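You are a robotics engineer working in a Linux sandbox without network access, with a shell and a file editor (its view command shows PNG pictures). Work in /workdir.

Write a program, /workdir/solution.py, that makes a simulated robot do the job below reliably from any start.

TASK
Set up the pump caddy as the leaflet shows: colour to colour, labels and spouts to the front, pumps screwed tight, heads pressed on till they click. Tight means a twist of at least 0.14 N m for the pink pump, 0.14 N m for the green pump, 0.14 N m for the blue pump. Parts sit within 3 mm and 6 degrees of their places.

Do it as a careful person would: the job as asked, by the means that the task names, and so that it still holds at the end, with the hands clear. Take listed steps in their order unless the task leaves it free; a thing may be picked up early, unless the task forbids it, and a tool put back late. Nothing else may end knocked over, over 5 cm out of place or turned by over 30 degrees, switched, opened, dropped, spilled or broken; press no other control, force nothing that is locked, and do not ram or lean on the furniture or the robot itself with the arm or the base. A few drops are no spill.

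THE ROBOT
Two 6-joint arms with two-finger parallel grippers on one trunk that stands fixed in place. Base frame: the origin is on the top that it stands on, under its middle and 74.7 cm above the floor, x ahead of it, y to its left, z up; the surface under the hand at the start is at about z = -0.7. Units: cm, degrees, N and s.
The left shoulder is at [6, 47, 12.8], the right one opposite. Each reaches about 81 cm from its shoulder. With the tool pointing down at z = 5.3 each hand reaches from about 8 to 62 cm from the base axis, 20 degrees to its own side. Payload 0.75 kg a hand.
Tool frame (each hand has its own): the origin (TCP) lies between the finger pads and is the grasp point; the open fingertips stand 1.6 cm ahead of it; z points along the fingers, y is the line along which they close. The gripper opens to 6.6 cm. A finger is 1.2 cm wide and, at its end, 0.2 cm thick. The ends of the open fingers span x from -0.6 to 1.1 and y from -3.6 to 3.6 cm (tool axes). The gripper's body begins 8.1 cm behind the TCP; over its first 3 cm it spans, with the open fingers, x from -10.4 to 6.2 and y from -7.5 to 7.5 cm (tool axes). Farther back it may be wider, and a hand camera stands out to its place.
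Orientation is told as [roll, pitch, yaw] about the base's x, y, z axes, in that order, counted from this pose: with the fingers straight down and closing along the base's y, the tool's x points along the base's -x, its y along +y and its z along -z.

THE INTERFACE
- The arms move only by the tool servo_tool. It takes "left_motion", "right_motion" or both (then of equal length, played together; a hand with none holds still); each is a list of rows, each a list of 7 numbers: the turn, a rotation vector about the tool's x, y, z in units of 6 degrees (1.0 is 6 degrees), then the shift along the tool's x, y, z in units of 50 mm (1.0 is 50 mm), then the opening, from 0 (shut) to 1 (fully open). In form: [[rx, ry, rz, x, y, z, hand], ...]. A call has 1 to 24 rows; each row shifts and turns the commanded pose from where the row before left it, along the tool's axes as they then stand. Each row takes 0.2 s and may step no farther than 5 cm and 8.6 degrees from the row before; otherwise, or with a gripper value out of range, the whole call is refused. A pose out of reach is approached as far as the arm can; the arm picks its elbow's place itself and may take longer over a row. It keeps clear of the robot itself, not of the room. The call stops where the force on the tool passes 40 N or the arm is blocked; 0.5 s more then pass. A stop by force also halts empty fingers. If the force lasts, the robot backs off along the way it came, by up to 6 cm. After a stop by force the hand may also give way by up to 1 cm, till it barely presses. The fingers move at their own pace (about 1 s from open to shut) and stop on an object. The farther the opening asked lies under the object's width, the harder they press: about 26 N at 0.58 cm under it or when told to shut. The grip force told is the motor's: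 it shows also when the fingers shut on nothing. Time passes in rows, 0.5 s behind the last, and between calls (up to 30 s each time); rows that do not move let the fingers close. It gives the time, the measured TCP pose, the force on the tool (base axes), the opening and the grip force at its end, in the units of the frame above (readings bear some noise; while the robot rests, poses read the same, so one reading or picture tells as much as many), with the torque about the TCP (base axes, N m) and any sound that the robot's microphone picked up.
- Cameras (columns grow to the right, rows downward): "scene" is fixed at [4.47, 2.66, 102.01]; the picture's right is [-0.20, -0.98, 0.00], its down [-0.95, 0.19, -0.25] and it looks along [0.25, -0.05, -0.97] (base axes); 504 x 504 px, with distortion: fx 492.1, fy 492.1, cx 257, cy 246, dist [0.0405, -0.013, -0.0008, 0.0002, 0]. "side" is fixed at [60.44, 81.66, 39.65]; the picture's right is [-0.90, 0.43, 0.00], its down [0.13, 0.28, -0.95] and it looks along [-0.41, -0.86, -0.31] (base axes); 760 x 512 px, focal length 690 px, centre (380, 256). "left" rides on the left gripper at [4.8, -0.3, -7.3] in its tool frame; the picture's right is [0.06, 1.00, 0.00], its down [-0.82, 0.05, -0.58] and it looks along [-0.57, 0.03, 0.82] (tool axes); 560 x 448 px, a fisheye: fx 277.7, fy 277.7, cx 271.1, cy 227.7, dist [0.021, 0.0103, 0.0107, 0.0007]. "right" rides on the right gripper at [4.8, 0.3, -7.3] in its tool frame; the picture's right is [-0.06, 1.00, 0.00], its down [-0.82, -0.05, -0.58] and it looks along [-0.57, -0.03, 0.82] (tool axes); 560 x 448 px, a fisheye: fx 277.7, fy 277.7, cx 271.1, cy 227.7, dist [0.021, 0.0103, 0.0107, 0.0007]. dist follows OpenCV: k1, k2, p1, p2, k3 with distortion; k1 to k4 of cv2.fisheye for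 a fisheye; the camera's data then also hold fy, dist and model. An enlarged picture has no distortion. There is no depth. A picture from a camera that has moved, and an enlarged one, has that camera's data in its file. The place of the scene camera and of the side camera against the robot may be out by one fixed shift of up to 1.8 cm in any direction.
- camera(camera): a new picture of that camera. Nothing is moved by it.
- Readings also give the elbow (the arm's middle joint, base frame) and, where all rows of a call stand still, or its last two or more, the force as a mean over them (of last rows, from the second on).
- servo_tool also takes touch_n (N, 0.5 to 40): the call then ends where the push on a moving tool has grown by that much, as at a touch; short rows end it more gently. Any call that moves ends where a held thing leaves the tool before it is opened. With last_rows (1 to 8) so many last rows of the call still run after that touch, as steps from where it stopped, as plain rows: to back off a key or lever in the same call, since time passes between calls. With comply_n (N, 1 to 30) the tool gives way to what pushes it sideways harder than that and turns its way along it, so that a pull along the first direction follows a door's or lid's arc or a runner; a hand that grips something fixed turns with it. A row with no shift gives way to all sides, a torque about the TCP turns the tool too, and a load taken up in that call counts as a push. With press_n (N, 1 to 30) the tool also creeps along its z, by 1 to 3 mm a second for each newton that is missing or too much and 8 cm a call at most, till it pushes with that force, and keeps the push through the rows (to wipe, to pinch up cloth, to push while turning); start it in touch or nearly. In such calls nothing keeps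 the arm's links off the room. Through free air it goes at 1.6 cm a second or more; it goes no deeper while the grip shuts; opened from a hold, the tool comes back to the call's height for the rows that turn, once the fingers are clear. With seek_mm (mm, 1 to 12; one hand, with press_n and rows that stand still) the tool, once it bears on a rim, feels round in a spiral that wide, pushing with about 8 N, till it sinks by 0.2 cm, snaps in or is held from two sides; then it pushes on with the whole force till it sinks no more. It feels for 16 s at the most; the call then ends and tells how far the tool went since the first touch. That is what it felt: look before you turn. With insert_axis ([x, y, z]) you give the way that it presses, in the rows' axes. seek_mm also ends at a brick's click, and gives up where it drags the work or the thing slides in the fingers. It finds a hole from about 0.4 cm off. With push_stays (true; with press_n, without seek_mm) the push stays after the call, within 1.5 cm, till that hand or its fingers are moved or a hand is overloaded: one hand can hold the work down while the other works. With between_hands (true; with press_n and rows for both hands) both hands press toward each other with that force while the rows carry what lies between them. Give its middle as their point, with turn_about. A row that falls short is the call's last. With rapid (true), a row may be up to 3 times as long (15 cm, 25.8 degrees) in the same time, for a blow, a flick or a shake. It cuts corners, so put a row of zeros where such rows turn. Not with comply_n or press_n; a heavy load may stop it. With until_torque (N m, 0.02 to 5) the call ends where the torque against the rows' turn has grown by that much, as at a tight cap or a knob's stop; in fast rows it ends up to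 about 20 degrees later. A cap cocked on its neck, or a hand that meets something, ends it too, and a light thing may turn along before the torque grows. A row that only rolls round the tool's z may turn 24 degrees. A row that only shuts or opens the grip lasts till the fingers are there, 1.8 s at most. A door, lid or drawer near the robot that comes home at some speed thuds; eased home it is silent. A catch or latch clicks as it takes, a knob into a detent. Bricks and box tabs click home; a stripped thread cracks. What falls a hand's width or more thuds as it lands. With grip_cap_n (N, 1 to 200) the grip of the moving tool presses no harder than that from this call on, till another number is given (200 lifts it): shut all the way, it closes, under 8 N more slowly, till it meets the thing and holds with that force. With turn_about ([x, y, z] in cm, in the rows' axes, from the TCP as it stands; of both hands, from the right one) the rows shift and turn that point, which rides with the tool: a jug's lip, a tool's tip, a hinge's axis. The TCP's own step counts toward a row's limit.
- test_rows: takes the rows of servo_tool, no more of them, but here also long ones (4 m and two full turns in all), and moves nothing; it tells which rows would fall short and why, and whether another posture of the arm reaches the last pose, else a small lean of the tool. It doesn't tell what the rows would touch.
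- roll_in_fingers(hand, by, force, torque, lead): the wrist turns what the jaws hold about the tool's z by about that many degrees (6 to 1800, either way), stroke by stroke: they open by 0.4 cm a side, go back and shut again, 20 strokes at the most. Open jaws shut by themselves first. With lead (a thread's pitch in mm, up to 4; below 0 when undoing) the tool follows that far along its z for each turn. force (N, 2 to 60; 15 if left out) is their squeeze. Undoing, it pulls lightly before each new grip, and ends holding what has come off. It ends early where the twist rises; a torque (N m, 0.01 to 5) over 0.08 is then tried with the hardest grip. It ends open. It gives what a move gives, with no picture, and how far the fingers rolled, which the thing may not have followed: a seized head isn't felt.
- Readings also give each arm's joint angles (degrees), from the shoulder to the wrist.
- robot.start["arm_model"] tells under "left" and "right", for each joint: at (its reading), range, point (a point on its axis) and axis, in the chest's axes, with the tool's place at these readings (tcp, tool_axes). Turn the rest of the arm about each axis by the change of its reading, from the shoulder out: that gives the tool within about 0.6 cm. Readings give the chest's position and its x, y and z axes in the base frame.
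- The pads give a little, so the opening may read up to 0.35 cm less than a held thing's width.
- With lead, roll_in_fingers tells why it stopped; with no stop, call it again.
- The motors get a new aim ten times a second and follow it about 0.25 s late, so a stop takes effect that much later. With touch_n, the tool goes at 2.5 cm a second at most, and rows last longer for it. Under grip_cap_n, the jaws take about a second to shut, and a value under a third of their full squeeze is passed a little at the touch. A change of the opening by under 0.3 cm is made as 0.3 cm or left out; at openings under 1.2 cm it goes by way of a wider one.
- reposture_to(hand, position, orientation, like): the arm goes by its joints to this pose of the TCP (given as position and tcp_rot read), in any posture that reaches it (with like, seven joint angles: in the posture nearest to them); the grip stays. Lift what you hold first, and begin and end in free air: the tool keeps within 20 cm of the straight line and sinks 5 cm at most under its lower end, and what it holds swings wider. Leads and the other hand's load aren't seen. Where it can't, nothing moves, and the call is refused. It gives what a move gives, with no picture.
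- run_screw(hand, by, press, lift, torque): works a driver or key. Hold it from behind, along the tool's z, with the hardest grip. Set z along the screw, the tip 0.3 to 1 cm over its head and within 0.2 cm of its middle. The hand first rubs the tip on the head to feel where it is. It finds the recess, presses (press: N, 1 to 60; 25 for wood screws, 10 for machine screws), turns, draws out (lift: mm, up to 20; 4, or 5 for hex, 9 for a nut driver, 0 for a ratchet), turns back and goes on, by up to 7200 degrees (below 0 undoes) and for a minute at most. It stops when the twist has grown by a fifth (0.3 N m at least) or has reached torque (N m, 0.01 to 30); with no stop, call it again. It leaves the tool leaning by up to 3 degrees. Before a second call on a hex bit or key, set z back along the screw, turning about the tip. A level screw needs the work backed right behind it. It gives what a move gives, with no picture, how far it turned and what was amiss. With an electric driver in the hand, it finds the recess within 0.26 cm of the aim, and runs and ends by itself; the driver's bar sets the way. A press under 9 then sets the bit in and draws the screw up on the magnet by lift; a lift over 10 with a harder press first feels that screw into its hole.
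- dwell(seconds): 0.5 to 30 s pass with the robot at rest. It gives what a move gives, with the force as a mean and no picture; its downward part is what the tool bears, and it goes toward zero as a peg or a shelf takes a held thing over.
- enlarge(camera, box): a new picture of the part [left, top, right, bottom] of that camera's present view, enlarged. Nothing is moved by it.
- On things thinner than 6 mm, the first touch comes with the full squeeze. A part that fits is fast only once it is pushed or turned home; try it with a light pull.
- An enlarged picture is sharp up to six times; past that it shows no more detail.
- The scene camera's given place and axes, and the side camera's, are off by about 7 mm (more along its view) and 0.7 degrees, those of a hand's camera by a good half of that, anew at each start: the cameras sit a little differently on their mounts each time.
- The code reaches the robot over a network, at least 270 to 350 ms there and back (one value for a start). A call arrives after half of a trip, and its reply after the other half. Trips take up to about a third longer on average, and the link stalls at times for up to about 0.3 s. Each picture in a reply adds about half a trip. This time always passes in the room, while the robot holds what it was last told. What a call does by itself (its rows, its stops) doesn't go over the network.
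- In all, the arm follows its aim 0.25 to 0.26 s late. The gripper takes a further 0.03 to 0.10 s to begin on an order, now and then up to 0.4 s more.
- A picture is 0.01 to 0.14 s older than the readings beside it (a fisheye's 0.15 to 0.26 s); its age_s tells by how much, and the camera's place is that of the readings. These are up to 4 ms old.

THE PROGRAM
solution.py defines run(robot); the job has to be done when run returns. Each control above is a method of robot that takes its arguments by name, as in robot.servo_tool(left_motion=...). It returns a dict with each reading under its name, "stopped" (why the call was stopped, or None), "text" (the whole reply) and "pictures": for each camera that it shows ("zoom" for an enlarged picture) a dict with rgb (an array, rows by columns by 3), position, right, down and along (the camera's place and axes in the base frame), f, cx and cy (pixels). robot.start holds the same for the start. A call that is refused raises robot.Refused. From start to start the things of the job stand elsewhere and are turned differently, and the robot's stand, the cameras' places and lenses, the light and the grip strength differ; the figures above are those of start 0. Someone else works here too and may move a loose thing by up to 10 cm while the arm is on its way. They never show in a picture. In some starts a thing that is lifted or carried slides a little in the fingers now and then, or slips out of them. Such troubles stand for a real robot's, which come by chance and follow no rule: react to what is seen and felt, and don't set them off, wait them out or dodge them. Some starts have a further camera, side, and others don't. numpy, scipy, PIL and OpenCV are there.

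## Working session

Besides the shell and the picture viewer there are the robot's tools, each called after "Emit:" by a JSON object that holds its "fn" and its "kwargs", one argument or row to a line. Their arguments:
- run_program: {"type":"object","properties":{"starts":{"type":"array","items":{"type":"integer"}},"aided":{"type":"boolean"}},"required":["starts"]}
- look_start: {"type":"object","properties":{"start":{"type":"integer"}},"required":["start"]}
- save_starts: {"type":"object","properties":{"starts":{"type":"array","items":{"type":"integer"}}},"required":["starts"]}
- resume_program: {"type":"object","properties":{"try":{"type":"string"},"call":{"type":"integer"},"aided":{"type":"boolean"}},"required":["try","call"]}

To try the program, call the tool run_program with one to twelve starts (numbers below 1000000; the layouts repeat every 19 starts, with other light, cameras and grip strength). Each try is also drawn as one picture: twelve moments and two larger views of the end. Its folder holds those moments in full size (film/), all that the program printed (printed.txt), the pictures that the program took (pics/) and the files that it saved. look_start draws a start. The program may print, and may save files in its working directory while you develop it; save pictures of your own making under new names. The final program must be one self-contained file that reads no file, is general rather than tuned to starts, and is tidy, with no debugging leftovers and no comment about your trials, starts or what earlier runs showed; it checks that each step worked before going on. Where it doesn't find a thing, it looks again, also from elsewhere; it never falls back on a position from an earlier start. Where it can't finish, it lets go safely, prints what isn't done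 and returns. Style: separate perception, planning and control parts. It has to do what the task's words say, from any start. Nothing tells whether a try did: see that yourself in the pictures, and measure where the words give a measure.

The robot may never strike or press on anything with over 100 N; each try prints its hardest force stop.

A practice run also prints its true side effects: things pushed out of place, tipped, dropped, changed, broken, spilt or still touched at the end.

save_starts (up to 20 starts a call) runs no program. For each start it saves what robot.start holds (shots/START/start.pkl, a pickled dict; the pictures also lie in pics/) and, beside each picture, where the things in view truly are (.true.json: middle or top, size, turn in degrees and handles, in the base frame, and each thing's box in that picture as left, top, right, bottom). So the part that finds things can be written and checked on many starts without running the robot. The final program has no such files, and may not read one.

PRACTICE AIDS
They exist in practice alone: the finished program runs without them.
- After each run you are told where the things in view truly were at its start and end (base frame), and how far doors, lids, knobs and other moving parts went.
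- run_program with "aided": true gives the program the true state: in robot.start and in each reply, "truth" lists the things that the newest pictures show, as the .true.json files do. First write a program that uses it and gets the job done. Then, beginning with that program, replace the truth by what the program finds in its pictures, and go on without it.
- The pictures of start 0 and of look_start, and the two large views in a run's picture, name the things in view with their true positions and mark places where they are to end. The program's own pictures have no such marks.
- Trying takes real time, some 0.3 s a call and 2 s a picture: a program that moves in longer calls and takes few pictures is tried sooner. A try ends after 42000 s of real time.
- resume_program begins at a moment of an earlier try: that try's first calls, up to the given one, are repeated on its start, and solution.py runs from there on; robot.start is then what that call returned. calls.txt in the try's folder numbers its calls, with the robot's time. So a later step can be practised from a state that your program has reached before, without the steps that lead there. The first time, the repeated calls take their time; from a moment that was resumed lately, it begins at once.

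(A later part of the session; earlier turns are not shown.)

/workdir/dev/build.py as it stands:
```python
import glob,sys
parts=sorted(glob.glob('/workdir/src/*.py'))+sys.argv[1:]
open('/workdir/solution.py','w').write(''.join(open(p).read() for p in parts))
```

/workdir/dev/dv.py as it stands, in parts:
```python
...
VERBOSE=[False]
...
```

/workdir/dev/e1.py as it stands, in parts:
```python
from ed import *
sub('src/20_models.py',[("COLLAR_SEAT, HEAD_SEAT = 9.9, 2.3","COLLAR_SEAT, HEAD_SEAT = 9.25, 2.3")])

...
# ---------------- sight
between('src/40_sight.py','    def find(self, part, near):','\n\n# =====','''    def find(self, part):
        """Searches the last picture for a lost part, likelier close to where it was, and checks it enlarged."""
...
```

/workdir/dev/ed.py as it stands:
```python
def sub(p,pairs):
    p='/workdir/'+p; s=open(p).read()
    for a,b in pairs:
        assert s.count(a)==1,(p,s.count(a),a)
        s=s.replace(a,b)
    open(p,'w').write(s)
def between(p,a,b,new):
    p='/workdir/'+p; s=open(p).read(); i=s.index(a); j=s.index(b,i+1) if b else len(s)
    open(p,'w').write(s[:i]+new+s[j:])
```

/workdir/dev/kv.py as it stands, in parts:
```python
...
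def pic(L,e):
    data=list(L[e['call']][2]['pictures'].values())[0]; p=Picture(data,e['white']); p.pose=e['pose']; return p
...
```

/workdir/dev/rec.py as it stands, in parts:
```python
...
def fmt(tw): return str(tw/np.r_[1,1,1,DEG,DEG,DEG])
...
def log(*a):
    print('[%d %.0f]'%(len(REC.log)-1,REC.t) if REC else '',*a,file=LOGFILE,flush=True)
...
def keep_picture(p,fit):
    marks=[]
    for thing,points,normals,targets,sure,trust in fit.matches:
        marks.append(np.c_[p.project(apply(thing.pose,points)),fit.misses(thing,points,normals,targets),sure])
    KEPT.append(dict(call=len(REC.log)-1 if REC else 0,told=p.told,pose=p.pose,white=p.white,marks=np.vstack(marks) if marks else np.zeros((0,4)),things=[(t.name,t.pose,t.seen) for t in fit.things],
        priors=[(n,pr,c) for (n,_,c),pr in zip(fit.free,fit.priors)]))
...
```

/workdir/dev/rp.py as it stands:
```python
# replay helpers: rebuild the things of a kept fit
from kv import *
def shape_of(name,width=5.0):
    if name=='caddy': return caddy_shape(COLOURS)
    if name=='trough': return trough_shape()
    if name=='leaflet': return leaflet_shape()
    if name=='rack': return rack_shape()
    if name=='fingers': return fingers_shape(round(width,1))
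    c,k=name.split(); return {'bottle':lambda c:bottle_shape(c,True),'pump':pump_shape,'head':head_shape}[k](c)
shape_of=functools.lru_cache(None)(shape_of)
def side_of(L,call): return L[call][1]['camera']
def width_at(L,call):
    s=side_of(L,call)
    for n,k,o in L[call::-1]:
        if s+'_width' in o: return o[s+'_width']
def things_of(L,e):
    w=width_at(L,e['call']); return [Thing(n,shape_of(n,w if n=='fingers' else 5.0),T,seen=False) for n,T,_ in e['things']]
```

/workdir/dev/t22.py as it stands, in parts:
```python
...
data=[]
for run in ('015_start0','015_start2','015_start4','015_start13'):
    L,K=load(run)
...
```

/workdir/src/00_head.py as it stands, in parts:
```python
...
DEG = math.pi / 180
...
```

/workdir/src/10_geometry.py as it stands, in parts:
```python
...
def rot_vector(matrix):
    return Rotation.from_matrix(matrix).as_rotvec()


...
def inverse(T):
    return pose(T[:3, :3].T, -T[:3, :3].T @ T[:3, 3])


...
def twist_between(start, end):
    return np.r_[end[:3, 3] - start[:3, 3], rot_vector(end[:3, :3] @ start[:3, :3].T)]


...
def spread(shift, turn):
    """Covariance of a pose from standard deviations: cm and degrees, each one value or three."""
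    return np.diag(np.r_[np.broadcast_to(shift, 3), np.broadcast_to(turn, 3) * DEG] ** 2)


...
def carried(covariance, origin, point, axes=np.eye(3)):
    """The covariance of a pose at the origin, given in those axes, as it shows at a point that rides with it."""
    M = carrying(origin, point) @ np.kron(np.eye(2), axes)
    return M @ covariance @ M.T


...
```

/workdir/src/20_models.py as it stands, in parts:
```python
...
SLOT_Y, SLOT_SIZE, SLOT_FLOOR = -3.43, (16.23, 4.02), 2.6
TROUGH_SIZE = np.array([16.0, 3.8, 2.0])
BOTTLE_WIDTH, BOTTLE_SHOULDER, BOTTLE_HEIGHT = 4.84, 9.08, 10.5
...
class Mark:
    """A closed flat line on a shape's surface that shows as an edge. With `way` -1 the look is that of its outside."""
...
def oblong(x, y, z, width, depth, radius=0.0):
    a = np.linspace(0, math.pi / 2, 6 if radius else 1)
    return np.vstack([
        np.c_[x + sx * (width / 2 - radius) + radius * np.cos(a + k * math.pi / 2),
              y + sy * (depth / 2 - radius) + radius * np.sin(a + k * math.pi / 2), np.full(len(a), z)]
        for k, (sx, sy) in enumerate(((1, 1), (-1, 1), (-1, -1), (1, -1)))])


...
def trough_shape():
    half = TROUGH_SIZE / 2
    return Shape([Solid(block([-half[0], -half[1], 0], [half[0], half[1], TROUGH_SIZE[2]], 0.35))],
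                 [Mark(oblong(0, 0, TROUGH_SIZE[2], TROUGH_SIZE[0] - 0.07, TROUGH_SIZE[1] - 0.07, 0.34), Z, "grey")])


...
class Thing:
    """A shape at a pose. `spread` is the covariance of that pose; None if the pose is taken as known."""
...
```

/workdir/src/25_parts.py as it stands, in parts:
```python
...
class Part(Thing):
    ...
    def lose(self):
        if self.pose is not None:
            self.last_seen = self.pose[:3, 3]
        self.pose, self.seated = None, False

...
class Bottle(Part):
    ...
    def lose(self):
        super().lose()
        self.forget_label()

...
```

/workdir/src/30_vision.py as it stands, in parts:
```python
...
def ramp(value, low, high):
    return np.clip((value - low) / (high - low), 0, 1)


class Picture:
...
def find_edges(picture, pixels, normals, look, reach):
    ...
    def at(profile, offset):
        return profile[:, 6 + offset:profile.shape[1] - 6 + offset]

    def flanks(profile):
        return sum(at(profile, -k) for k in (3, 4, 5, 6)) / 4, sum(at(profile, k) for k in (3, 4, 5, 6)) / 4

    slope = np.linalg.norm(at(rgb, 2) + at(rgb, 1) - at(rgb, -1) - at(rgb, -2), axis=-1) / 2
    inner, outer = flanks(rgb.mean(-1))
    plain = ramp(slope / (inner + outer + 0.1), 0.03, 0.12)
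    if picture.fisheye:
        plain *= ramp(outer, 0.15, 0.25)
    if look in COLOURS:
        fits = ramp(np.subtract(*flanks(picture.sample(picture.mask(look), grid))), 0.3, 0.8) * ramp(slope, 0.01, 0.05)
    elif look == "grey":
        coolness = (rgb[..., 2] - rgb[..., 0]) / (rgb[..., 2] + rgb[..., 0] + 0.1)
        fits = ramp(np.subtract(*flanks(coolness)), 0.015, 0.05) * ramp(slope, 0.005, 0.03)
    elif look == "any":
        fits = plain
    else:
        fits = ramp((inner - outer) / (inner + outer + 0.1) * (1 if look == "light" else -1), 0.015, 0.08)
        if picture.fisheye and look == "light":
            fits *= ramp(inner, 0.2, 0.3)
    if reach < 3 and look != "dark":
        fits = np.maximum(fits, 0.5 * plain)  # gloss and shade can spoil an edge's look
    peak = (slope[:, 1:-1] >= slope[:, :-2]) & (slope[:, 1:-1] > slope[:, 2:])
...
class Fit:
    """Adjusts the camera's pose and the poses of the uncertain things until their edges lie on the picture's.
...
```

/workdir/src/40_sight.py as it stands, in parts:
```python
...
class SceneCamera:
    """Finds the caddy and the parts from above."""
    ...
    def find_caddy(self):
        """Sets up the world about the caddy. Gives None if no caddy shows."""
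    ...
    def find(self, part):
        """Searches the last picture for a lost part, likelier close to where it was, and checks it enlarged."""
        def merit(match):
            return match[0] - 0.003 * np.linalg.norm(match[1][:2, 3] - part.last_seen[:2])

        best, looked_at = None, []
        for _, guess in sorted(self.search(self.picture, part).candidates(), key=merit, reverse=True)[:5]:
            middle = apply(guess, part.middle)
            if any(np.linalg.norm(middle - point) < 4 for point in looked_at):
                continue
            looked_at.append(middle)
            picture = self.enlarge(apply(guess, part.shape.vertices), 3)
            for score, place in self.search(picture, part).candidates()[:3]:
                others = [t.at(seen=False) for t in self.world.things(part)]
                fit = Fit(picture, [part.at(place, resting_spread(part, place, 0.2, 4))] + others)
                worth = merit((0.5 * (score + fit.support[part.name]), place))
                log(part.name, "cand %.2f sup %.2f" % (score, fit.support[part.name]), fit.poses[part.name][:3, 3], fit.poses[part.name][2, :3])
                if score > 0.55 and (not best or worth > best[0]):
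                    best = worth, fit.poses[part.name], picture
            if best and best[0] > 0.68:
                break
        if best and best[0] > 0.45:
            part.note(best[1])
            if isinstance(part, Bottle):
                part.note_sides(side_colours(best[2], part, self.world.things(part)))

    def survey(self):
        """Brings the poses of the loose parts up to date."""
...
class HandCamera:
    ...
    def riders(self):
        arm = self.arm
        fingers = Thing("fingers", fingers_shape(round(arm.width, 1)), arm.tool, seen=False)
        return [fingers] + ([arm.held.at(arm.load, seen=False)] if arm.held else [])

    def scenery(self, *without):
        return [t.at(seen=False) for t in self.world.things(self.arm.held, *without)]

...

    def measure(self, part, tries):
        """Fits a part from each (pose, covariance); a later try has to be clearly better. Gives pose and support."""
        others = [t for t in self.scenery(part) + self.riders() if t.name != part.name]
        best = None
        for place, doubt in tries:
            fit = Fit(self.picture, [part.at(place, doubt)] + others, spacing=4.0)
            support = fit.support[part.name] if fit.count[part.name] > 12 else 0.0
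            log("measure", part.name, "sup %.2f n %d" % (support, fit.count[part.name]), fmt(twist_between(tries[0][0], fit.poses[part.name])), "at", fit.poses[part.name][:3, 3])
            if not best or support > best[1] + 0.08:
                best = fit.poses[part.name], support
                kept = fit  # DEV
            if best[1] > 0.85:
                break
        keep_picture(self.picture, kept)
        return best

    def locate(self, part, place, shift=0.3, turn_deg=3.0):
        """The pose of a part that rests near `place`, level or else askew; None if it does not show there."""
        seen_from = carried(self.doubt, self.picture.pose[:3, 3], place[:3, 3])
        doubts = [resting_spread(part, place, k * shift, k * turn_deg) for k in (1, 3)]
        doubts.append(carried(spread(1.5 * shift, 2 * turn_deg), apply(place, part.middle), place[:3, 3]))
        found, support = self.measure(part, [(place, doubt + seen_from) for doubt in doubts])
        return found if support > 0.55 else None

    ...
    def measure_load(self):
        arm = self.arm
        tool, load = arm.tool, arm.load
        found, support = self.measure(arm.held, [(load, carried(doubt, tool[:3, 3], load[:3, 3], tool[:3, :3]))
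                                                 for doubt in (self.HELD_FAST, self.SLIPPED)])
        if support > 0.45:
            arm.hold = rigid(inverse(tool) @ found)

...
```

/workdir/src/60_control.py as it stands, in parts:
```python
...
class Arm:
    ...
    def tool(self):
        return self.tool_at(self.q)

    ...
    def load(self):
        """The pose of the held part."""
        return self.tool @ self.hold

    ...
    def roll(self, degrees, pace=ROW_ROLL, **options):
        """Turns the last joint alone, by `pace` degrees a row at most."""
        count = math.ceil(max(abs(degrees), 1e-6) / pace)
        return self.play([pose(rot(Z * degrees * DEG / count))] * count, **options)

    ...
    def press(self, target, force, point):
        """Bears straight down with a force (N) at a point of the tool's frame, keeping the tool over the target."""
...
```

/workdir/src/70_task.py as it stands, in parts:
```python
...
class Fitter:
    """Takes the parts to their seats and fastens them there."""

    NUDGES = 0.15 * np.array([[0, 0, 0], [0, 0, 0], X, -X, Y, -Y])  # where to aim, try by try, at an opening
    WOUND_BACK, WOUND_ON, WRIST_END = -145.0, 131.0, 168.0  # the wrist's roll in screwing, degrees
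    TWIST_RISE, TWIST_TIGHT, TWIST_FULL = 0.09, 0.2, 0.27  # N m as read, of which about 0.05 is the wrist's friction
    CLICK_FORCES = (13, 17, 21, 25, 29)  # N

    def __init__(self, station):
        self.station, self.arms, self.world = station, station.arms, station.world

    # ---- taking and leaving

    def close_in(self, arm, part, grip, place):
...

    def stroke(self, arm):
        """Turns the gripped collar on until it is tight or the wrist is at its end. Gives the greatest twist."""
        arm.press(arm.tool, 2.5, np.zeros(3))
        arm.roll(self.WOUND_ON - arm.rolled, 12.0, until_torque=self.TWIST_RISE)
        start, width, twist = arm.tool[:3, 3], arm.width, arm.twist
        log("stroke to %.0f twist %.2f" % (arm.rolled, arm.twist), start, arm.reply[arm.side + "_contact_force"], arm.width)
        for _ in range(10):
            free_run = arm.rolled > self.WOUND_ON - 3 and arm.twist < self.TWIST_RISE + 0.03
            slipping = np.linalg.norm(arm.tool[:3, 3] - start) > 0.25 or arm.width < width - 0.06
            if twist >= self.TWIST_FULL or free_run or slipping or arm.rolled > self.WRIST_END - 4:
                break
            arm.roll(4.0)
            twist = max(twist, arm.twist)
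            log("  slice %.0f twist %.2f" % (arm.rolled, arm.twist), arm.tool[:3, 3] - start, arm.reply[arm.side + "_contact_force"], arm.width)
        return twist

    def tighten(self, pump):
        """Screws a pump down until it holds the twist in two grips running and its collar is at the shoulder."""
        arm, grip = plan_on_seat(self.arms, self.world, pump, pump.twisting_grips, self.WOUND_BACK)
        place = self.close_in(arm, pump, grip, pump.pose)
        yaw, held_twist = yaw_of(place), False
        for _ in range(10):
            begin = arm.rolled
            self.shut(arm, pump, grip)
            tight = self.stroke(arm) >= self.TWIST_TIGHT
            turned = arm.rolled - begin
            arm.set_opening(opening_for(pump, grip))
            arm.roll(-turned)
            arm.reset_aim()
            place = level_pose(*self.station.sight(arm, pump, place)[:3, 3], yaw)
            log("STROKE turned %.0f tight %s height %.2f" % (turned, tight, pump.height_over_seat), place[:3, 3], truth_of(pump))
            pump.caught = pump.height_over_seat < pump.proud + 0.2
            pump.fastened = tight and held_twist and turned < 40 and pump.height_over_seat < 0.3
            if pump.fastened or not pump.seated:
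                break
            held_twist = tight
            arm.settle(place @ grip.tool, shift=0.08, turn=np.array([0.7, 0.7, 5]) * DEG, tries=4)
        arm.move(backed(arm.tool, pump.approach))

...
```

```bash
cd /workdir/dev && python3 - <<'E'
from ed import *
sub('src/20_models.py',[('''[Mark(oblong(0, 0, TROUGH_SIZE[2], TROUGH_SIZE[0] - 0.07, TROUGH_SIZE[1] - 0.07, 0.34), Z, "grey")])''','''[Mark(oblong(0, 0, TROUGH_SIZE[2], *TROUGH_SIZE[:2] - 2 * TROUGH_WALL, 0.3), Z, "dark")])'''),
("TROUGH_SIZE = np.array([16.0, 3.8, 2.0])","TROUGH_SIZE, TROUGH_WALL = np.array([16.0, 3.8, 2.0]), 0.15")])
sub('src/30_vision.py',[('''    elif look == "grey":
        coolness = (rgb[..., 2] - rgb[..., 0]) / (rgb[..., 2] + rgb[..., 0] + 0.1)
        fits = ramp(np.subtract(*flanks(coolness)), 0.015, 0.05) * ramp(slope, 0.005, 0.03)
''','')])
between('src/40_sight.py','    def measure(self, part, tries):','    def locate(','''    def measure(self, part, place, doubts):
        """Fits a part near a pose with ever wider covariances, which have to be clearly better. Gives pose and support."""
        others = [t for t in self.scenery(part) + self.riders() if t.name != part.name]
        fits = []
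        for handicap, doubt in zip(itertools.count(0, 0.08), doubts):
            if fits and max(fits)[0] > 0.93 - handicap:
                break
            fit = Fit(self.picture, [part.at(place, doubt)] + others, spacing=4.0)
            support = fit.support[part.name] if fit.count[part.name] > 12 else 0.0
            log("measure", part.name, "sup %.2f n %d" % (support, fit.count[part.name]), fmt(twist_between(place, fit.poses[part.name])), "at", fit.poses[part.name][:3, 3])
            fits.append((support - handicap, support, fit))
        _, support, fit = max(fits)
        keep_picture(self.picture, fit)
        return fit.poses[part.name], support

''')
sub('src/40_sight.py',[("self.measure(part, [(place, doubt + seen_from) for doubt in doubts])","self.measure(part, place, [doubt + seen_from for doubt in doubts])"),
("""self.measure(arm.held, [(load, carried(doubt, tool[:3, 3], load[:3, 3], tool[:3, :3]))
                                                 for doubt in (self.HELD_FAST, self.SLIPPED)])""","""self.measure(arm.held, load, [carried(doubt, tool[:3, 3], load[:3, 3], tool[:3, :3])
                                                       for doubt in (self.HELD_FAST, self.SLIPPED)])""")])
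between('src/70_task.py','    def stroke(self, arm):','    def tighten(','''    def stroke(self, arm, snug):
        """Turns the gripped collar on until it is tight or the wrist is at its end. Gives the greatest twist."""
        arm.press(arm.tool, 2.5, np.zeros(3))
        if not snug:
            stopped = arm.roll(self.WOUND_ON - arm.rolled, 12.0, until_torque=self.TWIST_RISE)
            log("stroke to %.0f twist %.2f" % (arm.rolled, arm.twist), arm.tool[:3, 3], arm.reply[arm.side + "_contact_force"], arm.width)
            if not stopped and arm.twist < self.TWIST_FREE:
                return arm.twist
        start, width, twists = arm.tool[:3, 3], arm.width, [0.0]
        while len(twists) < 12 and max(twists) < self.TWIST_FULL and arm.rolled < self.WRIST_END:
            arm.roll(4.0)
            twists.append(arm.twist)
            log("  slice %.0f twist %.2f" % (arm.rolled, arm.twist), arm.tool[:3, 3] - start, arm.reply[arm.side + "_contact_force"], arm.width)
            slipping = np.linalg.norm(arm.tool[:3, 3] - start) > 0.25 or arm.width < width - 0.06
            if slipping or len(twists) > 4 and max(twists) < self.TWIST_FREE:
                break
        return max(twists)

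''')
sub('src/70_task.py',[("self.stroke(arm) >=","self.stroke(arm, held_twist) >="),("for _ in range(10):\n            begin","for _ in range(12):\n            begin"),
("= -145.0, 131.0, 168.0","= -150.0, 138.0, 164.0"),
("    TWIST_RISE, TWIST_TIGHT, TWIST_FULL = 0.09, 0.2, 0.27  # N m as read, of which about 0.05 is the wrist's friction","    TWIST_RISE = 0.09  # N m\n    TWIST_FREE, TWIST_TIGHT, TWIST_FULL = 0.12, 0.2, 0.27  # N m as read, with about 0.05 of the wrist's own friction")])
E
cat > t23.py <<'E'
from rp import *
# held trough + scene zoom fits with the new model
for run,calls in (('015_start0',(66,69,71)),('015_start2',(57,60,87,90,92))):
    L,K=load(run)
    for c in calls:
        e=[e for e in K if e['call']==c and e['things'][0][0]=='trough'][0]
        p=pic(L,e); th=things_of(L,e); n,pr,cov=e['priors'][0]
        f=Fit(p,[Thing('trough',trough_shape(),pr,spread(.15,1.0))]+th[1:],spacing=4.0)
        rel=inverse(p.pose)@f.poses['trough']
        print(run,c,'sup %.2f'%f.support['trough'],rel[:3,3],rot_vector(rel[:3,:3])/DEG,f.poses['trough'][:3,3])
class Replay:
    def __init__(s,L): s.L=L; s.i=0
    def camera(s,camera): return [o for n,k,o in s.L if n=='camera' and k['camera']=='scene'][0]
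    def enlarge(s,camera,box): return min([(abs(np.array(k['box'])-box).sum(),i,o) for i,(n,k,o) in enumerate(s.L[:30]) if n=='enlarge'])[2]
for run in ('015_start0','015_start2','015_start4','015_start13'):
    L,K=load(run); sc=SceneCamera(Replay(L)); W=sc.find_caddy(); sc.survey(); W.trough.lose(); VERBOSE[0]=1; sc.find(W.trough); VERBOSE[0]=0
E
python3 t23.py
```

```text
015_start0 66 sup 0.80 [ 0.35 -1.31 12.15] [-100.38  -93.91  -45.20] [  0.10  14.58   0.16]
015_start0 69 sup 0.78 [ 0.36 -1.28 12.11] [-100.28  -93.90  -45.27] [ 0.01 -3.54  5.67]
015_start0 71 sup 0.83 [ 0.35 -1.29 12.15] [-100.64  -94.05  -44.83] [ 0.21 -3.45  4.60]
015_start2 57 sup 0.86 [ 0.07 -0.09 12.69] [-109.25 -103.59  -33.65] [  0.03  14.46   0.08]
015_start2 60 sup 0.84 [ 0.07 -0.08 12.69] [-109.18 -103.63  -33.41] [  0.05  14.57   2.95]
015_start2 87 sup 0.84 [ 0.04 -0.89 12.80] [-100.82  -94.56  -44.81] [-0.01 14.60  0.06]
015_start2 90 sup 0.84 [ 0.03 -0.91 12.81] [-100.64  -94.57  -44.86] [-0.03 -3.53  5.62]
015_start2 92 sup 0.87 [ 0.06 -0.86 12.69] [-100.14  -94.29  -45.47] [ 0.22 -3.36  4.77]
trough cand 0.79 sup 0.91 [  0.01  14.43   0.02] [ 0.00 -0.00  1.00]
trough cand 0.58 sup 0.91 [  0.00  14.47   0.07] [-0.00 -0.00  1.00]
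trough cand 0.80 sup 0.94 [ 4.98 14.27 -0.07] [-0.00 -0.00  1.00]
trough cand 0.79 sup 0.96 [  2.58  13.99   0.00] [-0.00  0.00  1.00]
```

```bash
cd /workdir/dev && python3 - <<'E'
from ed import *
sub('src/40_sight.py',[("if score > 0.55 and (not best","if (score > 0.55 or fit.support[part.name] > 0.8) and (not best")])
E
cd .. && python3 dev/build.py dev/rec.py
```

```text
(no output)
```

Emit:
{"fn": "run_program", "kwargs": {
  "starts": [2,13,0,4,17],
  "aided": true
}}

```text
start 2: the program ran to its end; ended at 964 s after 513 calls; force stops 0; side effects: none; picture: runs/016_start2/film.png
truly, at the start (base frame, cm): pink shampoo bottle middle [49.3, 18.7, 6.0], turned 6.0 degrees; green conditioner bottle middle [20.2, 16.7, 6.0], turned 150.0 degrees; blue body wash bottle middle [41.4, 16.6, 6.0], turned 76.0 degrees; drip trough middle [42.8, -6.3, 1.7], turned -94.0 degrees; pink pump middle [23.5, -30.4, 6.9], turned -94.0 degrees; pink pump head middle [29.6, -22.9, 1.9], turned -94.0 degrees; green pump middle [37.5, -31.5, 6.9], turned -94.0 degrees; green pump head middle [22.6, -22.4, 1.9], turned -94.0 degrees; blue pump middle [30.5, -31.0, 6.9], turned -94.0 degrees; blue pump head middle [38.1, -21.4, 1.9], turned 134.0 degrees; pump caddy middle [28.4, -5.2, 2.5], turned -94.0 degrees; caddy work board middle [44.3, -6.4, 4.5], turned -94.0 degrees; caddy leaflet middle [61.6, -1.7, 14.0], turned -94.0 degrees; orange coupling middle [33.4, 36.2, 1.5], turned -102.0 degrees; blue pyjama shorts middle [27.6, -66.3, 3.1], its own corners (two of the hem, then the upper outer ends) [[26.2, -70.9, -0.1], [38.0, -71.2, 0.0], [40.2, -60.5, 0.3], [25.5, -56.8, 0.1]], the middle of its top edge [35.4, -64.7, 0.0], 19% lying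 open; green coupling middle [24.0, 36.9, 1.5], turned -102.0 degrees
truly, at the end (base frame, cm): pink shampoo bottle middle [31.5, 1.8, 6.8], turned -95.0 degrees; green conditioner bottle middle [31.0, -5.4, 6.8], turned -96.0 degrees; blue body wash bottle middle [30.5, -12.7, 6.8], turned -95.0 degrees; drip trough middle [25.0, -4.9, 4.3], turned -94.0 degrees; pink pump middle [31.5, 1.8, 8.6], turned -2.0 degrees; pink pump head middle [30.1, 1.9, 14.4], turned -95.0 degrees; green pump middle [31.0, -5.4, 8.6], turned -13.0 degrees; green pump head middle [29.5, -5.3, 14.3], turned -94.0 degrees; blue pump middle [30.5, -12.7, 8.6], turned -9.0 degrees; blue pump head middle [29.0, -12.5, 14.4], turned -95.0 degrees; blue pyjama shorts middle [27.6, -66.3, 3.1], its own corners (two of the hem, then the upper outer ends) [[26.2, -70.9, -0.1], [38.0, -71.2, 0.0], [40.2, -60.5, 0.3], [25.5, -56.8, 0.1]], the middle of its top edge [35.4, -64.7, 0.0], 19% lying open; blue coupling middle [29.2, 42.6, 1.5], turned -102.0 degrees; pink coupling middle [38.5, 41.9, 1.5], turned -102.0 degrees; green coupling middle [24.0, 36.9, 1.5], turned -102.0 degrees; dosing pump middle [50.6, 60.8, 6.2], turned -94.0 degrees; orange coupling middle [33.4, 36.2, 1.5], turned -102.0 degrees
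The pump caddy is set up.

start 13: the program ran to its end; ended at 933 s after 501 calls; force stops 0; side effects: none; picture: runs/016_start13/film.png
truly, at the start (base frame, cm): pink shampoo bottle middle [12.4, 13.8, 4.7], turned -119.0 degrees; green conditioner bottle middle [39.8, 17.0, 5.6], turned -2.0 degrees; blue body wash bottle middle [35.8, 8.9, 5.6], turned -44.0 degrees; drip trough middle [36.9, -14.9, 1.4], turned -86.0 degrees; pink pump middle [14.9, -32.9, 6.6], turned -104.0 degrees; pink pump head middle [22.2, -26.5, 1.5], turned -104.0 degrees; green pump middle [28.4, -36.4, 6.6], turned -104.0 degrees; green pump head middle [15.4, -24.8, 1.5], turned -104.0 degrees; blue pump middle [21.7, -34.7, 6.6], turned -104.0 degrees; blue pump head middle [29.0, -28.2, 1.5], turned -104.0 degrees; blue coupling middle [32.9, 38.0, 1.2], turned -112.0 degrees; pink coupling middle [42.0, 35.8, 1.2], turned -112.0 degrees; dosing pump middle [57.1, 52.3, 5.8], turned -104.0 degrees; orange coupling middle [36.0, 31.1, 1.2], turned -112.0 degrees; green coupling middle [26.9, 33.4, 1.2], turned -112.0 degrees; inlet block middle [53.0, 30.7, 4.3], turned -104.0 degrees
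truly, at the end (base frame, cm): pink shampoo bottle middle [28.2, -2.6, 6.4], turned -105.0 degrees; green conditioner bottle middle [26.5, -9.6, 6.4], turned -105.0 degrees; blue body wash bottle middle [24.8, -16.6, 6.4], turned -105.0 degrees; drip trough middle [20.6, -8.2, 4.0], turned -104.0 degrees; pink pump middle [28.2, -2.6, 8.2], turned -13.0 degrees; pink pump head middle [26.8, -2.3, 13.9], turned -104.0 degrees; green pump middle [26.5, -9.6, 8.2], turned -9.0 degrees; green pump head middle [25.0, -9.3, 13.8], turned -103.0 degrees; blue pump middle [24.8, -16.6, 8.2], turned -6.0 degrees; blue pump head middle [23.3, -16.2, 13.9], turned -104.0 degrees; blue pyjama shorts middle [12.7, -68.9, 2.7], its own corners (two of the hem, then the upper outer ends) [[10.6, -73.3, -0.4], [22.2, -75.6, -0.4], [26.2, -65.4, -0.1], [12.3, -59.2, -0.2]], the middle of its top edge [20.7, -68.7, -0.4], 19% lying open; blue coupling middle [32.9, 38.0, 1.2], turned -112.0 degrees; green coupling middle [26.9, 33.4, 1.2], turned -112.0 degrees; pink coupling middle [42.0, 35.8, 1.2], turned -112.0 degrees; orange coupling middle [36.0, 31.1, 1.2], turned -112.0 degrees; dosing pump middle [57.1, 52.3, 5.8], turned -104.0 degrees
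The pump caddy is set up.

start 0: the program ran to its end; ended at 1329 s after 710 calls; force stops 3, the hardest at 40 N; side effects: none; picture: runs/016_start0/film.png
truly, at the start (base frame, cm): pink shampoo bottle middle [31.1, 24.8, 5.4], turned -28.0 degrees; green conditioner bottle middle [39.6, 11.2, 5.4], turned -67.0 degrees; blue body wash bottle middle [42.5, 31.8, 2.6], turned 99.0 degrees; drip trough middle [43.8, -5.8, 1.2], turned -99.0 degrees; pink pump middle [22.7, -28.5, 6.4], turned -99.0 degrees; pink pump head middle [29.3, -21.4, 1.3], turned -99.0 degrees; green pump middle [36.5, -30.5, 6.4], turned -99.0 degrees; green pump head middle [22.4, -20.3, 1.3], turned -99.0 degrees; blue pump middle [29.6, -29.5, 6.4], turned -99.0 degrees; blue pump head middle [36.2, -22.4, 1.3], turned -99.0 degrees; pump caddy middle [29.4, -3.7, 2.0], turned -99.0 degrees; caddy work board middle [45.2, -6.1, 3.9], turned -99.0 degrees; caddy leaflet middle [62.8, -2.6, 13.4], turned -99.0 degrees; orange coupling middle [37.5, 37.3, 1.0], turned -106.0 degrees; green coupling middle [28.2, 38.7, 1.0], turned -106.0 degrees; inlet block middle [54.4, 38.6, 4.1], turned -99.0 degrees
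truly, at the end (base frame, cm): pink shampoo bottle middle [33.0, 3.0, 6.2], turned -97.0 degrees; green conditioner bottle middle [31.9, -4.1, 6.2], turned -100.0 degrees; blue body wash bottle middle [30.9, -11.2, 6.2], turned -100.0 degrees; drip trough middle [26.0, -3.1, 3.8], turned -99.0 degrees; pink pump middle [33.0, 3.0, 8.0], turned -1.0 degrees; pink pump head middle [31.5, 3.3, 13.7], turned -98.0 degrees; green pump middle [31.9, -4.1, 8.0], turned -15.0 degrees; green pump head middle [30.5, -3.9, 13.7], turned -99.0 degrees; blue pump middle [30.9, -11.2, 8.0], turned 4.0 degrees; blue pump head middle [29.5, -11.0, 13.8], turned -99.0 degrees; blue pyjama shorts middle [24.1, -64.5, 2.6], its own corners (two of the hem, then the upper outer ends) [[22.4, -69.0, -0.6], [34.1, -70.2, -0.6], [37.1, -59.6, -0.3], [22.7, -54.9, -0.4]], the middle of its top edge [32.0, -63.5, -0.6], 19% lying open; blue coupling middle [33.7, 43.9, 1.0], turned -107.0 degrees; green coupling middle [28.2, 38.7, 1.0], turned -107.0 degrees; pink coupling middle [43.0, 42.5, 1.0], turned -107.0 degrees; orange coupling middle [37.5, 37.3, 1.0], turned -107.0 degrees; dosing pump middle [56.4, 60.5, 5.6], turned -99.0 degrees
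blue bottle: the left arm was stopped on its way: stopped in row 24 (left hand): the held thing left the tool; the commanded pose is now the measured one
pink bottle: the left arm was stopped on its way: stopped in row 5 (left hand): the held thing left the tool; the commanded pose is now the measured one
pink head: the fingers met something on their way to the pink head
pink head: the fingers met something on their way to the pink head
The pump caddy is set up.

start 4: the program ran to its end; ended at 816 s after 414 calls; force stops 0; side effects: none; picture: runs/016_start4/film.png
truly, at the start (base frame, cm): pink shampoo bottle middle [44.1, 30.8, 6.0], turned -133.0 degrees; green conditioner bottle middle [23.8, 29.1, 6.0], turned -144.0 degrees; blue body wash bottle middle [41.2, 16.8, 6.0], turned 163.0 degrees; drip trough middle [45.6, -3.9, 1.8], turned 132.0 degrees; pink pump middle [29.4, -25.3, 7.0], turned -87.0 degrees; pink pump head middle [34.2, -18.8, 1.9], turned 12.0 degrees; green pump middle [43.4, -24.5, 7.0], turned -87.0 degrees; green pump head middle [27.5, -17.4, 1.9], turned -87.0 degrees; blue pump middle [36.4, -24.9, 7.0], turned -87.0 degrees; blue pump head middle [41.5, -16.6, 1.9], turned -87.0 degrees; pump caddy middle [31.1, 0.3, 2.6], turned -87.0 degrees; caddy work board middle [47.0, 1.2, 4.5], turned -87.0 degrees; caddy leaflet middle [63.6, 8.1, 14.0], turned -87.0 degrees; orange coupling middle [30.7, 42.1, 1.6], turned -95.0 degrees; green coupling middle [21.3, 41.6, 1.6], turned -95.0 degrees; blue pyjama shorts middle [38.0, -60.3, 3.2], its own corners (two of the hem, then the upper outer ends) [[37.2, -65.1, 0.0], [49.0, -63.9, 0.0], [49.8, -52.9, 0.3], [34.7, -51.2, 0.2]], the middle of its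 top edge [45.5, -57.7, 0.0], 19% lying open
truly, at the end (base frame, cm): pink shampoo bottle middle [33.3, 7.7, 6.8], turned -90.0 degrees; green conditioner bottle middle [33.7, 0.4, 6.8], turned -87.0 degrees; blue body wash bottle middle [34.0, -6.7, 6.8], turned -89.0 degrees; drip trough middle [27.6, 0.2, 4.4], turned 93.0 degrees; pink pump middle [33.3, 7.7, 8.6], turned -9.0 degrees; pink pump head middle [34.2, -18.8, 1.9], turned 12.0 degrees; green pump middle [33.7, 0.4, 9.4], turned 11.0 degrees; green pump head middle [27.5, -17.4, 1.9], turned -87.0 degrees; blue pump middle [34.0, -6.7, 8.6], turned 3.0 degrees; blue pump head middle [41.5, -16.6, 1.9], turned -87.0 degrees; blue coupling middle [25.7, 47.9, 1.6], turned -95.0 degrees; blue pyjama shorts middle [38.0, -60.3, 3.2], its own corners (two of the hem, then the upper outer ends) [[37.2, -65.1, 0.0], [49.0, -63.9, 0.0], [49.8, -52.9, 0.3], [34.7, -51.2, 0.2]], the middle of its top edge [45.5, -57.7, 0.0], 19% lying open; pink coupling middle [35.1, 48.4, 1.6], turned -95.0 degrees; orange coupling middle [30.7, 42.1, 1.6], turned -95.0 degrees; green coupling middle [21.3, 41.6, 1.6], turned -95.0 degrees; dosing pump middle [44.6, 68.7, 6.2], turned -87.0 degrees
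green pump: no arm gets at the green pump in its place
green pump: no arm gets at the green pump in its place
green pump: no arm gets at the green pump in its place
green pump: no arm gets at the green pump in its place
green pump: no arm gets at the green pump in its place
green pump: no arm gets at the green pump in its place
green pump: no arm gets at the green pump in its place
green pump: no arm gets at the green pump in its place
green pump: no arm gets at the green pump in its place
green pump: no arm gets at the green pump in its place
green pump: no arm gets at the green pump in its place
green pump: no arm gets at the green pump in its place
green pump: no arm gets at the green pump in its place
green pump: no arm gets at the green pump in its place
green pump: no arm gets at the green pump in its place
green pump: no arm gets at the green pump in its place
green pump: no arm gets at the green pump in its place
green pump: no arm gets at the green pump in its place
Not done: green pump, pink head, green head, blue head.

start 17: the program ran to its end; ended at 1112 s after 578 calls; force stops 0; side effects: none; picture: runs/016_start17/film.png
truly, at the start (base frame, cm): pink shampoo bottle middle [33.9, 20.1, 5.5], turned 11.0 degrees; green conditioner bottle middle [25.0, 27.9, 5.5], turned -19.0 degrees; blue body wash bottle middle [11.2, 26.2, 1.8], turned -25.0 degrees; drip trough middle [47.2, 1.0, 1.3], turned 82.0 degrees; pink pump middle [28.5, -23.5, 6.5], turned -88.0 degrees; pink pump head middle [33.8, -15.3, 1.4], turned -88.0 degrees; green pump middle [42.5, -23.1, 6.5], turned -88.0 degrees; green pump head middle [26.8, -15.5, 1.4], turned -88.0 degrees; blue pump middle [35.5, -23.3, 6.5], turned -88.0 degrees;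 blue pump head middle [40.8, -15.1, 1.4], turned -88.0 degrees; pump caddy middle [30.8, 2.1, 2.1], turned -88.0 degrees; caddy work board middle [46.8, 2.6, 4.0], turned -88.0 degrees; caddy leaflet middle [63.5, 9.0, 13.5], turned -88.0 degrees; orange coupling middle [31.5, 43.9, 1.1], turned -96.0 degrees; green coupling middle [22.1, 43.6, 1.1], turned -96.0 degrees; inlet block middle [47.9, 48.1, 4.2], turned -88.0 degrees
truly, at the end (base frame, cm): pink shampoo bottle middle [33.2, 9.4, 6.3], turned -89.0 degrees; green conditioner bottle middle [33.4, 2.2, 6.3], turned -88.0 degrees; blue body wash bottle middle [33.6, -5.0, 6.3], turned -90.0 degrees; drip trough middle [27.4, 2.1, 3.9], turned 92.0 degrees; pink pump middle [33.2, 9.4, 8.1], turned -38.0 degrees; pink pump head middle [31.7, 9.3, 13.9], turned -88.0 degrees; green pump middle [33.4, 2.2, 8.1], turned -23.0 degrees; green pump head middle [32.0, 2.2, 14.0], turned -89.0 degrees; blue pump middle [33.6, -5.0, 8.1], turned 4.0 degrees; blue pump head middle [32.2, -5.0, 13.9], turned -89.0 degrees; blue pyjama shorts middle [36.2, -58.7, 2.7], its own corners (two of the hem, then the upper outer ends) [[35.3, -63.5, -0.5], [47.1, -62.5, -0.5], [48.2, -51.6, -0.2], [33.2, -49.5, -0.3]], the middle of its top edge [43.8, -56.3, -0.5], 19% lying open; green coupling middle [22.1, 43.6, 1.1], turned -96.0 degrees; orange coupling middle [31.5, 43.9, 1.1], turned -96.0 degrees; inlet block middle [47.9, 48.1, 4.2], turned -88.0 degrees; doser work board middle [44.8, 71.5, 2.3], turned -88.0 degrees; tube chart middle [62.0, 62.0, 13.5], turned -88.0 degrees
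The pump caddy is set up.
```

```bash
cd /workdir; wc -l src/*; ls runs | tail -20
```

```text
    33 src/00_head.py
   173 src/10_geometry.py
   218 src/20_models.py
   235 src/25_parts.py
   277 src/30_vision.py
   132 src/32_search.py
    84 src/35_calib.py
   246 src/40_sight.py
   281 src/50_planning.py
   241 src/60_control.py
   436 src/70_task.py
  2356 total
009_start0
009_start4
010_start0
010_start4
011_start11
011_start8
012_start13
012_start2
013_start13
013_start2
014_start13
015_start0
015_start13
015_start2
015_start4
016_start0
016_start13
016_start17
016_start2
016_start4
```

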